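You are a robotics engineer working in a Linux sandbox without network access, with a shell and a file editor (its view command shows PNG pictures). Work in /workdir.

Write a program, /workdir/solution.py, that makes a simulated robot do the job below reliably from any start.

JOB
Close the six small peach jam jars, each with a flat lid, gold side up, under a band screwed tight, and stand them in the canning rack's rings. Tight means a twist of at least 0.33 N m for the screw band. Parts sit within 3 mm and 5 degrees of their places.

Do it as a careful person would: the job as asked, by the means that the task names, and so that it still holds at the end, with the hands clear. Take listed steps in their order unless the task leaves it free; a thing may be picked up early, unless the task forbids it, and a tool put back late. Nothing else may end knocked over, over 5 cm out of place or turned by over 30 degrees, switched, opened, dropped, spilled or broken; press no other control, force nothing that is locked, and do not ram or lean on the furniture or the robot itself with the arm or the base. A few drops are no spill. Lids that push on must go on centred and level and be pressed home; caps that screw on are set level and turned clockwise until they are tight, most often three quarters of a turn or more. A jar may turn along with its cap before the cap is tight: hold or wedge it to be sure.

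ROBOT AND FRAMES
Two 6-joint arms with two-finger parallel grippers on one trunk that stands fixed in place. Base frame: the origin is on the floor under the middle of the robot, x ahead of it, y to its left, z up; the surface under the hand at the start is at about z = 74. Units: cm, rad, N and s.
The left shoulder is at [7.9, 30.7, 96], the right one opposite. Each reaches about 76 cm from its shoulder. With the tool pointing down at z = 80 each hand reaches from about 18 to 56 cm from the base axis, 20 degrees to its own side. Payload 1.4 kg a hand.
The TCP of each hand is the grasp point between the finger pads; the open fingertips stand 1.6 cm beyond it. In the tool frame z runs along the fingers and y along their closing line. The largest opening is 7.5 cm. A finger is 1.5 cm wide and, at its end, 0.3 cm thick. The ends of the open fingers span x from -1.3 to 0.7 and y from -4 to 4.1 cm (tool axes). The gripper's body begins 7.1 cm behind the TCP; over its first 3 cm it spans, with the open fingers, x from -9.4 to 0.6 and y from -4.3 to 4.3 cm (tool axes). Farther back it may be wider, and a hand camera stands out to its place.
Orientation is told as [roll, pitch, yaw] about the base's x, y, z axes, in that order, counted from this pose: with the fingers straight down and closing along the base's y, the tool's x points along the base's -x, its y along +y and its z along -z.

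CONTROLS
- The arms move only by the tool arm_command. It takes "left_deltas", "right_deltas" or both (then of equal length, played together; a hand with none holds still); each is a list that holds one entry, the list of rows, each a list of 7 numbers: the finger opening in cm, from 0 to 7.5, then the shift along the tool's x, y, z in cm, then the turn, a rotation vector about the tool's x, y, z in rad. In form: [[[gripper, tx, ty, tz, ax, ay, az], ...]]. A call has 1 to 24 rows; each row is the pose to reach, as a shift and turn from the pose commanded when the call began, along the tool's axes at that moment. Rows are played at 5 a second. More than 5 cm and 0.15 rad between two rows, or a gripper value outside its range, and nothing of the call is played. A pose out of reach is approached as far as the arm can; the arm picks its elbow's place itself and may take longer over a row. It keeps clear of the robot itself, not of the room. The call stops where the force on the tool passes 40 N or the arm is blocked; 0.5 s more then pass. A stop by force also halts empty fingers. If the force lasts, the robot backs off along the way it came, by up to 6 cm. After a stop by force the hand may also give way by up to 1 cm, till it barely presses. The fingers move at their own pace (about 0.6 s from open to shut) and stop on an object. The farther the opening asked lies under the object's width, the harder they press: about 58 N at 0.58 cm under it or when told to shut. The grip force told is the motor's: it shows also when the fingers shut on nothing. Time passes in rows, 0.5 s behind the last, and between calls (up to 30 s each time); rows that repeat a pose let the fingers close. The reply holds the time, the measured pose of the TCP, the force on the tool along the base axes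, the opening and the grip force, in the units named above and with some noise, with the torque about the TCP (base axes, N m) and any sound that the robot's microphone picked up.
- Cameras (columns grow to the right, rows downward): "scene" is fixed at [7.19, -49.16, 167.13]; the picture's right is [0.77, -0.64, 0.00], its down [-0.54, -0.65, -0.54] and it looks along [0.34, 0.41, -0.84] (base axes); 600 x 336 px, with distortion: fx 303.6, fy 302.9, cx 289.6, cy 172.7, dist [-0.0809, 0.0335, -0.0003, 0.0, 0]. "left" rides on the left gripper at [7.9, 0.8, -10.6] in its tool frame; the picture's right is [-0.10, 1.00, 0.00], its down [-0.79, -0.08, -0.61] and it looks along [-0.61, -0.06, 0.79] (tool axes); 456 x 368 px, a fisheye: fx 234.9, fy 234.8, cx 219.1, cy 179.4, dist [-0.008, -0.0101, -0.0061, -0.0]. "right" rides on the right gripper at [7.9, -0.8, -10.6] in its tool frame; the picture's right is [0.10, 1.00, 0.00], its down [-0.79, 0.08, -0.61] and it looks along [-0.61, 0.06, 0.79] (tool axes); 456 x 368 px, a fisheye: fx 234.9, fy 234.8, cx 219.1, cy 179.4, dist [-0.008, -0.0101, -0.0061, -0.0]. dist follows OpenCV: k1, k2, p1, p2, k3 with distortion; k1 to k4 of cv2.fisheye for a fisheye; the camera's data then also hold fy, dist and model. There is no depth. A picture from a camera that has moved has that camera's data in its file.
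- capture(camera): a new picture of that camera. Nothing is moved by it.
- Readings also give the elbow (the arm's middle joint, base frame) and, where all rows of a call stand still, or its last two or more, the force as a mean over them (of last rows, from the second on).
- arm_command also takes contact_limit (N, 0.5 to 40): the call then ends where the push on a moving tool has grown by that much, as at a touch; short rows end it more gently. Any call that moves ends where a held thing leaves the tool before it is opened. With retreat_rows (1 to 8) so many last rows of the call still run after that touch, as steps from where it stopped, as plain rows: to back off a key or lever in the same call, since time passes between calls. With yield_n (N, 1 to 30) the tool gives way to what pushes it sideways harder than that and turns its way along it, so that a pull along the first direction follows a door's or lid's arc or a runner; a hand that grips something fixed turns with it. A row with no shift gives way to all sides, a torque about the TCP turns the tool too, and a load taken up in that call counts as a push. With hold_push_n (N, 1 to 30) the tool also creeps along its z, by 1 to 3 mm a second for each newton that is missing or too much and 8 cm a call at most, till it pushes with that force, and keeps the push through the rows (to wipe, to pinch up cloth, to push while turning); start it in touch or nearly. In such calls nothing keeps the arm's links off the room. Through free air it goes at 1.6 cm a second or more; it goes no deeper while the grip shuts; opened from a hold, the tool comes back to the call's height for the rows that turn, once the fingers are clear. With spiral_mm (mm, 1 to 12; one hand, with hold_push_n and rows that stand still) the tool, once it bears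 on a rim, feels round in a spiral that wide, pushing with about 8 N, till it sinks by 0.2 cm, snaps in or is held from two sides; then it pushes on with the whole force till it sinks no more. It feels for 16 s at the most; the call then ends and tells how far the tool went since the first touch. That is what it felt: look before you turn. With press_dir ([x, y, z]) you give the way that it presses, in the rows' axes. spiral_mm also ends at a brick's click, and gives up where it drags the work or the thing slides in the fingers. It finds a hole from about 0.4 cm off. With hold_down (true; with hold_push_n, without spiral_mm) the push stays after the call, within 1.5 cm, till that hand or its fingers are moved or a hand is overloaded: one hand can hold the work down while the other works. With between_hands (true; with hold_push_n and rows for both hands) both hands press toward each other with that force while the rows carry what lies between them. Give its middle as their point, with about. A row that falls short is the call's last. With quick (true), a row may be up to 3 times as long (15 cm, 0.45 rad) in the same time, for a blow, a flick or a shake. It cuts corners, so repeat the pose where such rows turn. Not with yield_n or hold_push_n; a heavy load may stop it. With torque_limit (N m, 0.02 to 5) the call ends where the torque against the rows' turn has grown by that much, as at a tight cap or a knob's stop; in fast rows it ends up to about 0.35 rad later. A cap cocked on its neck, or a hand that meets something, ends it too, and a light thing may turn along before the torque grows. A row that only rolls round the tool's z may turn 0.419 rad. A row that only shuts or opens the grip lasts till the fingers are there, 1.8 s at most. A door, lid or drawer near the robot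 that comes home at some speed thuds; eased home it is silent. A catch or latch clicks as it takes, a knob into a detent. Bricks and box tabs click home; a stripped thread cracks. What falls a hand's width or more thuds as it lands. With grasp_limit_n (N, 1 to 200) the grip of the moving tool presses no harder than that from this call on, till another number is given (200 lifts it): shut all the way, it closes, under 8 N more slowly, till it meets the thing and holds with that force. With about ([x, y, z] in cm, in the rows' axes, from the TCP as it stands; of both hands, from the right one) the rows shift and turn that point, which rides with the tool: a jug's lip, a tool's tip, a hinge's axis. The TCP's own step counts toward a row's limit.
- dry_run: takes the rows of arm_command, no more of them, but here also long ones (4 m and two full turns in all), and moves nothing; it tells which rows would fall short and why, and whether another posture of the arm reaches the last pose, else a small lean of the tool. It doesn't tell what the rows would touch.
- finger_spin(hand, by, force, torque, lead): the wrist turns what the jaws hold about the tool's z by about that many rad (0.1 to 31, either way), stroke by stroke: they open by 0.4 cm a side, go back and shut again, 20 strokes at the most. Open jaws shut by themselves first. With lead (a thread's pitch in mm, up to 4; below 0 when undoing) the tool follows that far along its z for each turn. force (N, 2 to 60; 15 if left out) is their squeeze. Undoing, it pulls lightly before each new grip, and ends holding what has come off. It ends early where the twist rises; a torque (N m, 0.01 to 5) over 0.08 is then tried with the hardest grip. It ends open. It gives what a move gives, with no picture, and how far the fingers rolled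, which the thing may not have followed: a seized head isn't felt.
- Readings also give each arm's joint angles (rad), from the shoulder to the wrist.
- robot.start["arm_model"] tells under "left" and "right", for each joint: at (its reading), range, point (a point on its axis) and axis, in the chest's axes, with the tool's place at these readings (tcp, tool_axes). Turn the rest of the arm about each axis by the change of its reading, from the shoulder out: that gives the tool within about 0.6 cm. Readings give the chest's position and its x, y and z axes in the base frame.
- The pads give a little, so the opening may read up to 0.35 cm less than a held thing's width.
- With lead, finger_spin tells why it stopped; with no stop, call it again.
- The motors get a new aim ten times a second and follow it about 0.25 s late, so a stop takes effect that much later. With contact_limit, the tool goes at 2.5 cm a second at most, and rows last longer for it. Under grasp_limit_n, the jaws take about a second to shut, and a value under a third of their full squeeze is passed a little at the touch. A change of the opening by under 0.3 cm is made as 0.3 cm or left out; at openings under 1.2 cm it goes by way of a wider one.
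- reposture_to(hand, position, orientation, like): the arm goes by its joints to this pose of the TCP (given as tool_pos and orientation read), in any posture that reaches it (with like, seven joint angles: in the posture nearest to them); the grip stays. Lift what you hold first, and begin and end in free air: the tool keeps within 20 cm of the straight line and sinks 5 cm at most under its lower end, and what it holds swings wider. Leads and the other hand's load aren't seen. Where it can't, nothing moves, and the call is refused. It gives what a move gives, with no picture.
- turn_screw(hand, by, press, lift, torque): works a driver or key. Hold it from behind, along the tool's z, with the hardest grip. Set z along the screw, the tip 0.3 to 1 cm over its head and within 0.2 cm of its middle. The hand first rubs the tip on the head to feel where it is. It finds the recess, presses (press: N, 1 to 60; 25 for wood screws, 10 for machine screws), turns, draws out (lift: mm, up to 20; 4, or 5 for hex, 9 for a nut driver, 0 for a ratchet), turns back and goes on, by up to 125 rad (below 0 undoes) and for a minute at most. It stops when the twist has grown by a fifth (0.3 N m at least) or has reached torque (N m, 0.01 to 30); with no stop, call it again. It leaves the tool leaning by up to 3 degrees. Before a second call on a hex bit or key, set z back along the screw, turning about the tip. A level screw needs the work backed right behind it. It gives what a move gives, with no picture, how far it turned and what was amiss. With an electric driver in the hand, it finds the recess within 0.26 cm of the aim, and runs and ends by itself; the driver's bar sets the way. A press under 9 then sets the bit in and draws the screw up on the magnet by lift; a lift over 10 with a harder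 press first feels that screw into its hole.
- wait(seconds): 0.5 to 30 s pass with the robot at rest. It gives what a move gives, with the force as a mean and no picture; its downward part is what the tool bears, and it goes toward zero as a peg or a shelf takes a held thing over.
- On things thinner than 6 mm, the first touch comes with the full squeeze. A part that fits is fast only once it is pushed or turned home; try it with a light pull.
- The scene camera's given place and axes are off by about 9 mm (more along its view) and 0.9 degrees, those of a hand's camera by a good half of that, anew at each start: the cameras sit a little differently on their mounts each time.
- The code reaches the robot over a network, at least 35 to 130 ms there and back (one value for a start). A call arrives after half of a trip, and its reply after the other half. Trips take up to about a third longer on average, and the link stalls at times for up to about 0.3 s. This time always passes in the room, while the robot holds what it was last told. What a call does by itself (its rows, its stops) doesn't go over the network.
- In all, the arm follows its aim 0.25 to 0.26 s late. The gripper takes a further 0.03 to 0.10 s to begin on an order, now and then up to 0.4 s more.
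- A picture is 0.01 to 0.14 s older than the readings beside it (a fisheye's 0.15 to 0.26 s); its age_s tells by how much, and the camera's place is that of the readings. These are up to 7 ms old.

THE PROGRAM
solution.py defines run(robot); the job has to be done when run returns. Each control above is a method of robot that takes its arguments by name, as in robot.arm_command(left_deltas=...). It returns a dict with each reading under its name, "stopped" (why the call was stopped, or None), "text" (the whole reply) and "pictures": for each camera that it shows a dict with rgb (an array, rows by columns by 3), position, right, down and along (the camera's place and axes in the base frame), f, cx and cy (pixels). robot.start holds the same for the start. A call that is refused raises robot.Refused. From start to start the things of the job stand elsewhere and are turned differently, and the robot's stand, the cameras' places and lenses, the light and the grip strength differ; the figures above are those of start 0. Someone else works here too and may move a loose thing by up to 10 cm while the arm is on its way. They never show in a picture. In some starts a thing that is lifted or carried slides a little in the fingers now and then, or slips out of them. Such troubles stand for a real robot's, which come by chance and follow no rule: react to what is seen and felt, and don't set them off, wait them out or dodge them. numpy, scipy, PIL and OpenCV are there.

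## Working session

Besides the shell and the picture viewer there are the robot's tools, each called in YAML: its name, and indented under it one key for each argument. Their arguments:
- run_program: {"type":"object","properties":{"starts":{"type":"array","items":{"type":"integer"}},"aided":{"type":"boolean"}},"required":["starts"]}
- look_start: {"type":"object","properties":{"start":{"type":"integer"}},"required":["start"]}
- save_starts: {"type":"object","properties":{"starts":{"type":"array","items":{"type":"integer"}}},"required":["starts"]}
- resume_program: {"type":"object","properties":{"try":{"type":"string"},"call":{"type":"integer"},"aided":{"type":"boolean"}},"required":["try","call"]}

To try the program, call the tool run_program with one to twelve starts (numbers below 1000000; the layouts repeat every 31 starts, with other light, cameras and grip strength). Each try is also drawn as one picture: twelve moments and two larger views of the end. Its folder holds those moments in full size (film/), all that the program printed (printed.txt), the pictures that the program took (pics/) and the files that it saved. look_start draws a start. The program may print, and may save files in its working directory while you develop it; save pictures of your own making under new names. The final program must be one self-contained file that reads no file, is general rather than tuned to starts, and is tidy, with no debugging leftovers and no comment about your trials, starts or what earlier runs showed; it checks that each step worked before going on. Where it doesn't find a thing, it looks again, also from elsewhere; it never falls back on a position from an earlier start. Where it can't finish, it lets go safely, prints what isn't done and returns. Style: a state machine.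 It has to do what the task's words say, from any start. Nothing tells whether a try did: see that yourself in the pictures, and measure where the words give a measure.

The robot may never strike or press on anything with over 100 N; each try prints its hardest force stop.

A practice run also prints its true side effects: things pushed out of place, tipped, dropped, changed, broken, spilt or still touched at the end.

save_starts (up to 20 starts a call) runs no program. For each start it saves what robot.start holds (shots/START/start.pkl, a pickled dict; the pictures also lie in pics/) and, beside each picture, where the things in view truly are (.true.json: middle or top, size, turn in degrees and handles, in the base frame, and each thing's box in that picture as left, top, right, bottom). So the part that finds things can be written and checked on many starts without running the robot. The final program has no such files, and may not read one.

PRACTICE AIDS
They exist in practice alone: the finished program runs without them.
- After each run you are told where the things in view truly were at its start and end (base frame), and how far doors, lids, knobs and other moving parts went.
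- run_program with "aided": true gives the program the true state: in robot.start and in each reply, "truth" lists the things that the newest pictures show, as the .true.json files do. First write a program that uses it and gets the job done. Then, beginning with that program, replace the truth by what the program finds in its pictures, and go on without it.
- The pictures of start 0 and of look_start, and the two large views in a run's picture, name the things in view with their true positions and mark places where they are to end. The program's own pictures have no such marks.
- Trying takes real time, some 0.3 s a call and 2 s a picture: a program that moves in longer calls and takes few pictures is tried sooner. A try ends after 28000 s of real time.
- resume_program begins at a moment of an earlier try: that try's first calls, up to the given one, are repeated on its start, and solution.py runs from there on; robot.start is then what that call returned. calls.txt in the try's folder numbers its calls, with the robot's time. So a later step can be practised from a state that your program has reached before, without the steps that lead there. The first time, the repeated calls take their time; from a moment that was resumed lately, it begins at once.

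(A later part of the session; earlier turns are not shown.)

```bash
cd /workdir && ls src dev tmp | head -120 && cat dev/cfg.json && tar czf bak/$(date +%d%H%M).tgz src dev tmp/*.py && wc -l src/*.py
```

```text
dev:
cfg.json
e_band.py
e_body.py
e_cal.py
e_close.py
e_dry.py
e_fric.py
e_hand.py
e_job.py
e_lid.py
e_one.py
e_over.py
e_screw.py
geo.py
holes.py
offline.py
s_erect.py
s_far.py
s_slip.py
tips.py
x.py
xarm.py

src:
a_geometry.py
b_vision.py
c_arm.py
d_things.py
e_plan.py
f_survey.py
g_skills.py
h_choose.py
i_job.py

tmp:
a.png
b.png
body.py
c.png
cal.pkl
cal2.pkl
cmd.py
cover.py
det.pkl
e1.py
e2.py
e3.py
e4.py
e5.py
e6.py
e7.py
e70.py
e71.py
e_dbg.py
ed.py
ev.py
fake.py
fall.py
fall2.py
fall3.py
final.py
fr.pkl
jumps.py
lay.py
layouts.pkl
lean.py
lids.py
low0.png
low1.png
low10.png
low12.png
low13.png
low14.png
low19.png
low2.png
low3.png
low5.png
low6.png
low8.png
marks.py
mont.py
notes.py
o.txt
o1.txt
o2.txt
offs.py
old_geometry.py
old_vision.py
p.py
p1.py
p10.py
p11.py
p12.py
p13.py
p2.py
p3.py
p4.py
p5.py
p6.py
plan_sim.py
plot_lay.py
pool.pkl
prof.py
rows.pkl
seats.py
shapes.py
shapes2.py
shapes3.py
shapes4.py
shut.py
slides.py
sol_a.py
surv.pkl
surv.py
survey_check.py
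t.py
t1.py
t10.py
t11.py
{"cache":false,"extra":true,"max_calls":1900,"max_setbacks":6}
   204 src/a_geometry.py
   276 src/b_vision.py
   297 src/c_arm.py
   235 src/d_things.py
   388 src/e_plan.py
   124 src/f_survey.py
   385 src/g_skills.py
   127 src/h_choose.py
   246 src/i_job.py
  2282 total
```

```bash
cd /workdir && cat build.sh && cat dev/e_job.py && cat tmp/fake.py
```

```text
#!/bin/bash
# build.sh [experiment files...]  -> solution.py
cd /workdir; cat src/[a-z]_*.py "$@" > solution.py; python -m py_compile solution.py && wc -l solution.py
import pickle,os,io,re,sys,json,traceback
np.set_printoptions(linewidth=200,suppress=True,precision=2)
CFG=json.load(open('/workdir/dev/cfg.json'))
KEY=re.search(r'start(\d+)',os.getcwd()).group(1)
LOG=[];PICS=[];CHK={}
_print=print; TRACE=open('trace.txt','w')
def print(*a,**k):
    s=' '.join(map(str,a)); _print(s,file=TRACE,flush=True)
    if re.match(r'[a-z_]+:|Not done|All six|calls|Traceback|misfit',s): _print(D.n,s[:150],flush=True)
class Enough(Exception): pass
class D: n=0; M=None; job=None
_call=Link.call
def _c(s,control,**kw):
    if D.n>=CFG.get('max_calls',2500): raise Enough
    D.n+=1; r=_call(s,control,**kw)
    if control!='capture': LOG.append((D.n,control,{k:v for k,v in kw.items()},{k:v for k,v in r.items() if k not in('pictures','truth')}))
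    if r.get('stopped'): print(f'  [{D.n}] stopped:',r['stopped'])
    if r.get('sound'): print(f'  [{D.n}] sound:',r['sound'])
    return r
Link.call=_c
_look=Arm.look
def _l(a):
    p=_look(a); f=sys._getframe(1); PICS.append((D.n,a.name,f.f_code.co_name,p.pose,p.tool,a.width,a.link.reply.get('truth'))); return p
Arm.look=_l
def TR(place,key=''):
    L=[t for t in D.job.left.link.reply.get('truth') or [] if key in t['name'] and 'rack' not in t['name']]
    if not L or D.M is None: return ''
    t=min(L,key=lambda t:gap(apply(D.M,t['centre']),place)); c=apply(D.M,[*t['centre'][:2],t['foot_top_z'][0]])
    return f"true-est {c-place} t{t['tilt']}" if gap(c,place)<12 else ''
_fit=fit_shape
def fit_shape(picture,shape,start,reach=6.0,height=0.1,tilt=1e-4):
    f=_fit(picture,shape,start,reach,height,tilt); who=sys._getframe(1).f_code.co_name
    if who not in('sight_things','<genexpr>') and sys._getframe(2).f_code.co_name not in('<listcomp>','find_fallen'):
        name=[k for k,v in globals().items() if v is shape][0]
        print(f'   {D.n} {who[:8]} {name} d{f.place-start[:3,3]} s{f.support:.2f}/{f.seen:.2f}'+(f' tilt {f.tilt:.3f}' if np.max(tilt)>1e-3 else ''),TR(f.place,{'LID':'lid','BAND':'band'}.get(name,'jam jar')))
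    return f
_jam=find_jam
def find_jam(p,place):
    r=_jam(p,place); print(f'   {D.n} jam',None if r is None else f"{r-place} {TR(r,'jam jar')}"); return r
_rs=rack_shift
def rack_shift(p,rack,near):
    r=_rs(p,rack,near); print(f'   {D.n} rack_shift',r); return r
_mr=measure_in_ring
def measure_in_ring(scene,arm,jar):
    r=_mr(scene,arm,jar); print(f'   {D.n} OFF',r,TR(scene.ring_at(jar.place),'jam jar')); return r
def FF(a): r=a.link.reply; return f"F{np.array(r[a.name+'_contact_force'])} M{np.array(r[a.name+'_wrist_torque'])} w{a.width}"
def traced(name,note):
    g=globals(); fn=g[name]
    def w(*a,**k):
        r=fn(*a,**k); arm=[x for x in a if isinstance(x,Arm)][0]; print(f'   {D.n} {name}',note(arm,r),FF(arm)); return r
    g[name]=w
_let=let_go
def let_go(arm,height):
    if arm.hold is not None:
        if CFG.get('extra'): arm.look()
        p=arm.held_pose[:3,3]; ring=D.job.scene.ring_at(p); print(f'   {D.n} release {p}','' if ring is None else f'ring{p-ring}',FF(arm))
    _let(arm,height)
_lift=lift
def lift(scene,arm):
    _lift(scene,arm)
    if CFG.get('extra') and arm.hold.thing.kind in JARS: arm.look()
_desc=Arm.descend
def descend(arm,goal,step):
    r=_desc(arm,goal,step)
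    if not r: print(f'   {D.n} TOUCH',sys._getframe(1).f_code.co_name,(inverse(goal)@arm.pose)[:3,3],FF(arm))
    return r
Arm.descend=descend
for n in ('grasp','lift','lay_lid','press_down','turn_band','twist_band','hover_over'): traced(n,lambda a,r:f"{'' if r is None else r} {a.held_pose[:3,3] if a.hold else ''}")
traced('grip_jar_body',lambda a,r:'')
class P(pickle.Pickler):
    def persistent_id(s,o): return ('k',KINDS.index(o)) if isinstance(o,Kind) else ('a',("left","right").index(o.name)) if isinstance(o,Arm) else ('c',o.__name__) if isinstance(o,type) and o.__name__ in('Scene','Thing','Hold','Move') else None
    def reducer_override(s,o): return (object.__new__,(type(o),),o.__dict__) if isinstance(o,(Scene,Thing,Hold,Move)) else NotImplemented
class U(pickle.Unpickler):
    def persistent_load(s,p): return KINDS[p[1]] if p[0]=='k' else D.job.arms[p[1]] if p[0]=='a' else globals()[p[1]]
def run(robot):
    path=f'/workdir/cache/{KEY}.pkl'; c=pickle.load(open(path,'rb')) if os.path.exists(path) and (CFG.get('cache') or CFG.get('resume')) else None
    now=dict(robot.start); now.pop('pictures',None)
    class R:
        Refused=robot.Refused; start=c['start'] if c else robot.start
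        def __getattr__(s,k): return getattr(robot,k)
    J=D.job=Job(R()); J.left.link.reply.update(now); start=R.start
    def frames(rack):
        if 'truth' in start:
            t=[t for t in start['truth'] if 'rack' in t['name']][0]; yaw=np.radians(t['yaw']); a=rotvec(rack[:3,:3])[2]; yw=a+((yaw-a+np.pi/2)%np.pi-np.pi/2)
            D.M=rack@inverse(frame(rot([0,0,yw]),[*t['centre'][:2],PLATE]))
    cal=globals()['calibrate_arms']
    def calibrated(scene,arms):
        if c:
            for a in arms: a.chain.offsets,a.chain.base,a.mount,a.hidden=c[a.name]
            rack=c['rack']
        else:
            rack=cal(scene,arms); print('misfit',[(len(a.rack_views),round(a.misfit,2)) for a in arms])
            if not os.path.exists(path): pickle.dump(dict(start=dict(start),rack=rack,**{a.name:(a.chain.offsets,a.chain.base,a.mount,a.hidden) for a in arms}),open(path,'wb'))
        frames(rack); return rack
    globals()['calibrate_arms']=calibrated
    def wrap(name):
        fn=getattr(J,name)
        def w():
            if name!='decide':
                b=io.BytesIO(); P(b).dump((J.scene,J.jar,J.move,J.involved,J.surveyed,J.setbacks,[(a.hold,a.opening,a.load,a.aim,a.chain.offsets,a.chain.base,a.mount) for a in J.arms])); CHK[D.n]=(name,b.getvalue())
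                m=J.move; print(f'{D.n} {name.upper()}',f'{m.arm.name} {m.hold.thing.kind.name} {m.hold.thing.place} lean {np.arccos(-m.hold.in_tool[2,2]):.2f} {m.pick} > {m.place} {m.drop}' if isinstance(m,Move) and name in('shift','put_lid','put_band','stand_in_rack') else '',flush=True)
            if name=='raise_jar': print('  ',J.move[0].name,J.move[1])
            if name=='recover' and J.setbacks>CFG.get('max_setbacks',99): raise Enough
            if name in CFG.get('stop',{}):
                CFG['stop'][name]-=1
                if CFG['stop'][name]<0: return None
            t=time.process_time()
            try: r=fn()
            except ValueError: print(traceback.format_exc()[-900:]); raise
            if name=='survey': print('  ',{k.name:len(J.scene.of(k)) for k in KINDS if J.scene.of(k)},*[('fallen',t.place,t.fallen[:3,2]) for t in J.scene.things if t.fallen is not None],'ledge %.1f'%J.scene.ledge)
            if name=='decide' and time.process_time()-t>8: print('   decide took %.0f'%(time.process_time()-t))
            return r
        w.__name__=name; setattr(J,name,w)
    for n in 'calibrate survey decide shift put_lid put_band start_thread regrip_band screw_tight stand_in_rack centre_in_ring check_in_ring raise_jar recover finish give_up'.split(): wrap(n)
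    if CFG.get('resume'):
        tr,D.n=CFG['resume']; name,b=pickle.load(open(f'/workdir/runs/{tr}/log.pkl','rb'))['chk'][D.n]
        J.scene,J.jar,J.move,J.involved,J.surveyed,J.setbacks,A=U(io.BytesIO(b)).load(); J.scene.__dict__.setdefault('lost',[]); J.planner=Planner(J.scene,*J.arms); J.calibrated=True; frames(c['rack'])
        for a,x in zip(J.arms,A): a.hold,a.opening,a.load,a.aim,a.chain.offsets,a.chain.base,a.mount=x; a.hidden=c[a.name][3]
        J.calibrate=getattr(J,CFG.get('state') or name)
    if CFG.get('script'):
        G=globals(); G['J']=J; exec(open('/workdir/dev/'+CFG['script']).read(),G); dec=J.decide
        def once(): J.decide=dec; return G['script'](J)
        J.decide=once
        if CFG.get('resume') and CFG.get('state')=='decide': J.calibrate=once
    try: J.run()
    except Enough: pass
    except Exception: _print(traceback.format_exc()[-900:])
    print('calls',D.n,'setbacks',J.setbacks,'cpu %.0f'%time.process_time())
    pickle.dump(dict(log=LOG,pics=PICS,chk=CHK,hidden={a.name:a.hidden for a in J.arms},M=D.M),open('log.pkl','wb'))
# kinematic stand-in for the robot, to catch plain bugs: perfect arms, no pictures
exec(open('tmp/plan_sim.py').read().split("if __name__")[0])
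def fake(s):
    J,_=job_of(s); link=J.left.link; N=[0]; g=globals()
    def call(control,**kw):
        N[0]+=1
        for a in J.arms:
            if f'{a.name}_deltas' in kw:
                rows=np.array(kw[f'{a.name}_deltas'][0]); assert 1<=len(rows)<=24
                Ts=frame(Rotation.from_rotvec(rows[:,4:]).as_matrix(),rows[:,1:4]); P=np.vstack([np.eye(4)[None],Ts]); D=inverse(P[:-1])@P[1:]
                st,tu=np.linalg.norm(D[:,:3,3],axis=1).max(),np.linalg.norm(rotvec(D[:,:3,:3]),axis=1).max()
                if st>4.9 or tu>0.148: print('BIG ROW',st,tu,sys._getframe(3).f_code.co_name,sys._getframe(4).f_code.co_name)
                a.cmd=getattr(a,'cmd',a.read_pose)@Ts[-1]; q=a.chain.read_joints(a.cmd); q0=q
                for _ in range(4): q=q0+a.load*a.chain.levers(q)[1]/STIFFNESS
                T=a.chain.read_pose(q) if a.aim is None and sys._getframe(3).f_code.co_name not in('press_down','turn_band') else a.read_pose
                if sys._getframe(3).f_code.co_name=='turn_band': T=a.chain.read_pose(a.chain.true_joints(sys._getframe(2).f_locals['poses'][-1]))
                link.reply[a.name+'_tool_pos']=T[:3,3]; link.reply[a.name+'_orientation']=Rotation.from_matrix(T[:3,:3]@TOOL_DOWN).as_euler('xyz'); link.reply[a.name+'_contact_force']=[0,0,-a.load]
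                link.reply[a.name+'_finger_gap']=7.5 if rows[-1,0] else 6.85; link.reply[a.name+'_wrist_torque']=[0,0,1 if a.name=='right' else -1]
        return {'stopped':'torque' if 'torque_limit' in kw else None,'text':''}
    link.call=call
    class Pic: pass
    def look(a): N[0]+=1; p=Pic(); p.tool=a.pose; p.pose=a.pose@a.mount; return p
    Arm.look=look
    g.update(fit_shape=lambda p,sh,start,*a,**k:Fit(start,1,1),paint_share=lambda *a:1,find_jam=lambda p,x:x,rack_holes=lambda p:[],rack_shift=lambda *a:None,find_ledge=lambda p:J.scene.ledge,sight_things=lambda p:[],calibrate_arms=lambda sc,a:sc.rack,find_things=lambda *a:[Thing(CLOSED_JAR if t.kind is BANDED_JAR else t.kind,t.place.copy()) for t in J.scene.things])
    t=time.time(); J.run(); print(s,'calls',N[0],'%.0fs'%(time.time()-t))
for s in sys.argv[1:]: fake(int(s))
```

```bash
cd /workdir && ./build.sh && timeout 500 python3 tmp/fake.py 1 19 6 2>&1 | tail -20
```

```text
2282 solution.py
All six jars are closed tight and stand in the rack.
1 calls 833 6s
All six jars are closed tight and stand in the rack.
19 calls 845 9s
All six jars are closed tight and stand in the rack.
6 calls 859 6s
```

```bash
cd /workdir && cat src/i_job.py src/h_choose.py
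```

```text
# ---------------------------------------------------------------- the job

PATIENCE = 25           # setbacks before the job is given up


class Job:
    """The state machine: each state is a method that does one step and returns the next state."""

    def __init__(self, robot):
        link = Link(robot)
        self.arms = self.left, self.right = [Arm(link, name) for name in ("left", "right")]
        self.scene = Scene()
        self.planner = Planner(self.scene, *self.arms)
        self.calibrated = False
        self.jar = self.move = None     # what the present step is about
        self.involved = []
        self.surveyed = False           # nothing has been touched since the last survey
        self.setbacks = 0
        self.recoveries = 0             # tries at the present recovery

    def run(self):
        state = self.calibrate
        while state is not None:
            try:
                state = state()
            except (Setback, ValueError) as setback:        # a fit may also fail on a poor picture
                print(f"{state.__name__}: {setback}")
                self.setbacks += 1
                for thing in self.involved:
                    thing.troubles += 1
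                self.involved = []
                state = self.recover if self.calibrated else self.calibrate
                if self.setbacks >= PATIENCE + 3:
                    state = self.give_up

    def calibrate(self):
        scene = self.scene
        with scene.keeping_out(*TABLE_SPACE):
            for arm in self.arms:
                go_home(scene, arm)
            scene.rack = calibrate_arms(scene, self.arms)
            scene.ledge = measure_ledge(scene, self.arms)
        self.calibrated = True
        return self.survey

    def survey(self):
        """Look over the table; if something is missing, look again from other sides."""
        scene, known, pictures, sightings = self.scene, self.scene.things + self.scene.lost, [], []
        for arm in self.arms:
            go_home(scene, arm)
        for sweep in range(3):
            with scene.keeping_out(*TABLE_SPACE):
                fresh = [picture for arm in self.arms for picture in overview(scene, arm, sweep)]
            pictures += fresh
            sightings += [sighting for picture in fresh for sighting in sight_things(picture)]
            self.check_rack(pictures)
            scene.update(known, find_things(pictures, sightings))
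            for jar in list(scene.lost) if sweep else ():
                pose = find_fallen(pictures, jar, scene.of(*JARS))
                if pose is not None:
                    lay_down(jar, pose)
                    scene.lost.remove(jar)
                    scene.things = [thing for thing in scene.things if gap(thing.place, jar.place) > 5.0] + [jar]
            if scene.complete:
                break
        self.surveyed = True
        return self.decide

    def check_rack(self, pictures):
        views = [holes for holes in map(rack_holes, pictures) if len(holes)]
        if views and np.mean([is_astray(self.scene.rack, holes) for holes in views]) > 0.6:
            rack = find_rack(views)
            if rack is not None:
                self.scene.rack = rack

    def decide(self):
        """Choose the next step: the jar that is furthest on comes first."""
        jars = [jar for jar in self.scene.of(*JARS) if not (jar.kind is CLOSED_JAR and jar.centred)]
        jars.sort(key=lambda jar: (jar.troubles // 4, jar.fallen is None, -JARS.index(jar.kind),
                                   self.right.chain.distance_to(jar.place)))
        if not jars:
            return self.finish if self.surveyed else self.survey
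        for foresight, self.jar in product((True, False), jars):
            for state, self.move in self.steps_for(self.jar, foresight):
                if self.move:
                    self.surveyed = False
                    return state
        return self.give_up if self.surveyed else self.survey

    def steps_for(self, jar, foresight):
        """The states that would bring a jar on, the best first, each with its move if one is found."""
        planner = self.planner
        if jar.fallen is not None:
            yield self.raise_jar, planner.to_foot(jar)
        elif jar.kind is CLOSED_JAR and self.scene.ring_at(jar.place) is not None:
            yield self.check_in_ring if jar.off is None else self.centre_in_ring, planner.to_ring(jar)
        elif jar.kind is CLOSED_JAR:
            yield self.shift, planner.free_shut_in(self.scene.of(*JARS[:3], FLAT_LID, SCREW_BAND))
            yield self.stand_in_rack, planner.to_ring(jar)
            yield self.shift, planner.bring_out([jar], planner.to_ring)
        elif not planner.work_stroke(jar):
            yield self.shift, planner.bring_jar(jar, foresight)
            if not foresight:
                yield self.shift, planner.bring_out([jar], lambda _: planner.bring_jar(jar, False))
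        elif jar.kind is OPEN_JAR:
            yield self.put_lid, planner.lid_onto(jar)
            yield self.shift, planner.bring_jar(jar, True)
        elif jar.kind is LIDDED_JAR:
            yield self.put_band, planner.band_onto(jar)
            bands = planner.by_ease(SCREW_BAND)
            yield self.shift, planner.bring_out(bands, lambda band: planner.band_onto(jar, [band]))
            if not any(map(planner.is_at_hand, bands)):
                yield self.shift, planner.bring_out(bands, planner.is_at_hand)
            yield self.put_band, planner.band_anyhow(jar)
            yield self.shift, planner.bring_out(bands, lambda _: planner.band_anyhow(jar))
        else:
            yield self.regrip_band, Move(self.right, Hold(jar, 0.0), planner.work_stroke(jar)[0], jar.place, 0.0)

    def begin(self, arm, *things):
        self.involved = list(things)
        for other in self.arms:
            if other is not arm:
                go_home(self.scene, other)

    def shift(self):
        """Move a thing to a better place on the table."""
        move = self.move
        self.begin(move.arm, move.hold.thing)
        take(self.scene, move.arm, move.hold, move.pick)
        set_down(self.scene, move.arm, move.place, move.drop)
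        return self.decide

    def put_lid(self):
        move = self.move
        self.begin(move.arm, move.hold.thing, self.jar)
        take(self.scene, move.arm, move.hold, move.pick)
        lay_lid(self.scene, move.arm, self.jar, move.drop)
        centre_lid(self.scene, move.arm, move.hold.thing, self.jar)
        self.scene.things.remove(move.hold.thing)
        return self.decide

    def put_band(self):
        move, jar = self.move, self.jar
        arm, hold = move.arm, move.hold
        self.begin(arm, hold.thing, jar)
        take(self.scene, arm, hold, move.pick)
        seat_band(self.scene, arm, jar, move.drop)
        self.scene.things.remove(hold.thing)
        jar.kind = BANDED_JAR
        if arm is self.right and hold.lean == 0.0 and move.drop in self.planner.work_stroke(jar)[:4]:
            hold.thing, hold.origin = jar, (jar.place, move.drop)
            hold.in_tool = hold.in_tool @ upright(-THREAD_START * Z)
            return self.start_thread
        arm.relax()
        let_go(arm, 3.0)
        return self.decide

    def regrip_band(self):
        move = self.move
        self.begin(move.arm, self.jar)
        grasp(self.scene, move.arm, move.hold, move.pick)
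        press_down(move.arm)
        return self.start_thread

    def start_thread(self):
        """Turn the band as far as one stroke goes, and lift the jar by it."""
        arm, hold = self.right, self.right.hold
        stroke = self.planner.work_stroke(self.jar) or [hold.origin[1]]
        turn_band(arm, [hold.origin[1], stroke[-1]])
        hold.in_tool = hold.in_tool @ upright((self.jar.place[2] - arm.held_pose[2, 3]) * Z)
        hold.origin = arm.held_pose[:3, 3], stroke[-1]
        lift(self.scene, arm)
        return self.screw_tight

    def screw_tight(self):
        tighten(self.scene, self.right, self.left)
        put_back(self.scene, self.right)
        return self.decide

    def stand_in_rack(self):
        move = self.move
        self.begin(move.arm, self.jar)
        take(self.scene, move.arm, move.hold, move.pick)
        set_down(self.scene, move.arm, move.place, move.drop)
        return self.check_in_ring

    def centre_in_ring(self):
        move = self.move
        self.begin(move.arm, self.jar)
        nudge(self.scene, move.arm, move.hold, move.pick, -self.jar.off)
        return self.check_in_ring

    def check_in_ring(self):
        self.begin(self.move.arm, self.jar)
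        self.jar.off = measure_in_ring(self.scene, self.move.arm, self.jar)
        return self.decide

    def raise_jar(self):
        arm, grip = self.move
        self.begin(arm, self.jar)
        stand_up(self.scene, arm, self.jar, grip)
        return self.decide

    def recover(self):
        self.recoveries += 1
        self.clear_hands()
        self.recoveries = 0
        return self.survey if self.setbacks < PATIENCE else self.give_up

    def clear_hands(self):
        """Put back what is held and take the hands away."""
        scene = self.scene
        for arm in self.arms:
            arm.relax()
            holds = arm.hold is not None and arm.width > 5.5 and not arm.unburdened
            if holds and arm.held_pose[2, 3] > arm.hold.origin[0][2] + 0.8:
                if scene.room(apply(arm.pose, arm.hold.points), arm.hold.thing).min() < 1.0:
                    arm.rise(2.0)
                put_back(scene, arm, skip=self.recoveries - 1)
            elif not is_home(arm):
                if arm.hold is not None:
                    arm.hold.thing.place = np.r_[arm.held_pose[:2, 3], arm.hold.thing.place[2]]
                let_go(arm, 0.0)
                while scene.room(apply(arm.pose, HAND)).min() < 1.5 and arm.pose[2, 3] < CLEAR - 3:
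                    arm.rise(2.0)
            go_home(scene, arm)

    def finish(self):
        if len(self.scene.of(*JARS)) < COUNT:
            return self.give_up
        print("All six jars are closed tight and stand in the rack.")
        return None

    def give_up(self):
        for self.recoveries in (1, 2, 3):
            with suppress(Setback):
                self.clear_hands()
                break
        jars = self.scene.of(*JARS)
        print(f"Not done: {COUNT - sum(jar.kind is CLOSED_JAR for jar in jars)} of the jars are not closed tight, "
              f"{COUNT - sum(jar.centred for jar in jars)} do not stand in the rack.")
        return None


def run(robot):
    Job(robot).run()
# ---------------------------------------------------------------- choosing the next move

class Planner:
    """Finds moves for the two arms. The right hand turns the bands, pointing straight down."""

    def __init__(self, scene, left, right):
        self.scene, self.left, self.right = scene, left, right

    def nearer_first(self, place):
        return sorted((self.left, self.right), key=lambda arm: arm.chain.distance_to(place))

    def by_ease(self, kind):
        return sorted(self.scene.of(kind), key=lambda thing: (thing.troubles, self.right.chain.distance_to(thing.place)))

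    def work_stroke(self, jar, margin=0.0):
        """The swings through which a band can be turned on the jar where it stands; none if they are too few."""
        if self.scene.ring_at(jar.place) is not None or self.right.chain.distance_to(jar.place) > 44:
            return []
        hold = Hold(Thing(SCREW_BAND, jar.place), 0.0)
        stroke = self.scene.stroke(self.right, hold, jar.place + THREAD_END * Z, jar, 3.5, push=PRESS, margin=margin)
        return stroke if len(stroke) >= (6 if jar.kind is BANDED_JAR else 14) else []

    def band_onto(self, jar, bands=None):
        """A move of a band on to the jar with the grip that can go on to turn it, or None."""
        stroke = self.work_stroke(jar)
        for band in bands or self.by_ease(SCREW_BAND):
            hold = Hold(band, 0.0)
            for pick in self.scene.swings(self.right, hold, band.place, bend=0.55)[band.troubles:band.troubles + 3]:
                move = Move(self.right, hold, pick, jar.place + THREAD_START * Z, stroke[0])
                if self.scene.has_route(move):
                    return move
        return None

    def band_anyhow(self, jar):
        return self.band_onto(jar) or self.first_move(self.by_ease(SCREW_BAND), jar.place + THREAD_START * Z)

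    def lid_onto(self, jar):
        return self.first_move(self.by_ease(FLAT_LID), jar.place + LID_SEAT * Z)

    def first_move(self, things, place):
        for thing in things:
            for move in self.scene.moves(self.nearer_first(place), thing, [place]):
                return move
        return None

    def is_at_hand(self, thing):
        """Whether the right hand can take the thing in some way."""
        return any(self.scene.swings(self.right, Hold(thing, lean), thing.place) for lean in LEANS)

    def is_shut_in(self, thing):
        """Whether a full rack would leave no hand the room to take the thing."""
        scene, things = self.scene, self.scene.things
        scene.things = [Thing(CLOSED_JAR, ring) for ring in scene.rings]
        grips = product((self.right, self.left), [Hold(thing, lean) for lean in LEANS])
        free = any(scene.swings(arm, hold, thing.place, margin=0.3) for arm, hold in grips)
        scene.things = things
        return not free

    def free_shut_in(self, others):
        """A move that brings out one of these things if it would be shut in, or None."""
        return self.bring_out(filter(self.is_shut_in, others), lambda thing: not self.is_shut_in(thing))

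    def relay(self, thing, cost, usable, wise, count=20):
        """A move of the thing to the cheapest free spot at which it is usable and wise to have it, or None."""
        scene = self.scene

        def holds_at(place, test):
            with scene.supposing(thing, place):
                return test()

        places, spare = scene.spots(thing)
        costs = cost(places, self.left.chain.distance_to(places), self.right.chain.distance_to(places)) - np.minimum(spare, 7.0)
        spots = best_apart(places, np.where(gap(places, thing.place) > 2.5, costs, np.inf), count)
        moves = scene.moves(self.nearer_first(thing.place), thing, (place for place in spots if holds_at(place, usable)))
        return next((move for move in moves if holds_at(move.place, wise)), None)

    def bring_jar(self, jar, foresight):
        """A move of the jar to where it can be closed; with foresight, only to where nothing then blocks the rest."""
        def cost(places, left, right):
            ease = 0.15 * np.abs(right - 30) + 0.3 * np.maximum(left - 52, 0)
            return np.where((right > 17) & (right < 43), ease, np.inf)

        def wise():
            lid = jar.kind is not OPEN_JAR or self.lid_onto(jar)
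            band = jar.kind is BANDED_JAR or self.band_anyhow(jar)
            with self.scene.supposing(jar, jar.place, CLOSED_JAR):
                return lid and band and self.to_ring(jar)

        if not foresight:
            return self.relay(jar, cost, lambda: self.work_stroke(jar), lambda: True)
        return self.relay(jar, cost, lambda: self.work_stroke(jar, margin=0.6), wise)

    def bring_out(self, things, usable):
        """A move of an awkwardly placed thing into the open, to where it is usable, or None."""
        def cost(places, left, right):
            cramped = np.maximum(self.scene.ledge + 12 - places[:, 0], 0)
            return np.where(np.minimum(left, right) < 55, 0.2 * np.maximum(left, right) + cramped, np.inf)

        moves = (self.relay(thing, cost, lambda: True, lambda: usable(thing), count=60) for thing in things)
        return next(filter(None, moves), None)

    def to_foot(self, jar):
        """An arm and a grip that can stand a fallen jar up, if need be dragging its foot into the open, or None."""
        scene, options = self.scene, []
        for drag, lean, turn in product((0.0, 2.5, 5.0, 7.5), LEANS, (0.0, np.pi)):
            poses = rising_poses(jar, turn, lean, drag)
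            place = apply(poses[-1], HOLD)
            spare = min(scene.room(place - np.outer([0, 9], Z), jar, floor=False).min() - 3.6, place[0] - scene.front)
            way = np.vstack([raised(poses[0], [6.5, 3.0]), poses[::3], raised(poses[-1], [0.0, 4.0])])
            for arm in self.nearer_first(jar.place):
                if scene.allows(arm, way[None], jar)[0]:
                    stretch = np.maximum(EASY_BEND - arm.chain.bend(way), 0).max()
                    cost = abs(lean) + 0.1 * drag + 0.1 * turn + 2.5 * stretch + 2 * max(0.5 - spare, 0)
                    options.append((cost, arm, (turn, lean, drag)))
        return min(options, key=lambda option: option[0])[1:] if options else None

    def to_ring(self, jar):
        """A move of the jar into its ring or else a free one: the far ones first, since the hand comes in low."""
        scene = self.scene
        own = scene.ring_at(jar.place)
        free = [ring for ring in scene.rings if all(gap(ring, other.place) > 6.0 for other in scene.things if other is not jar)]
        for ring in [own] if own is not None else sorted(free, key=lambda ring: -ring[0] - 0.4 * gap(ring, jar.place)):
            for move in scene.moves(self.nearer_first(ring), jar, [ring]):
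                return move
        return None
```

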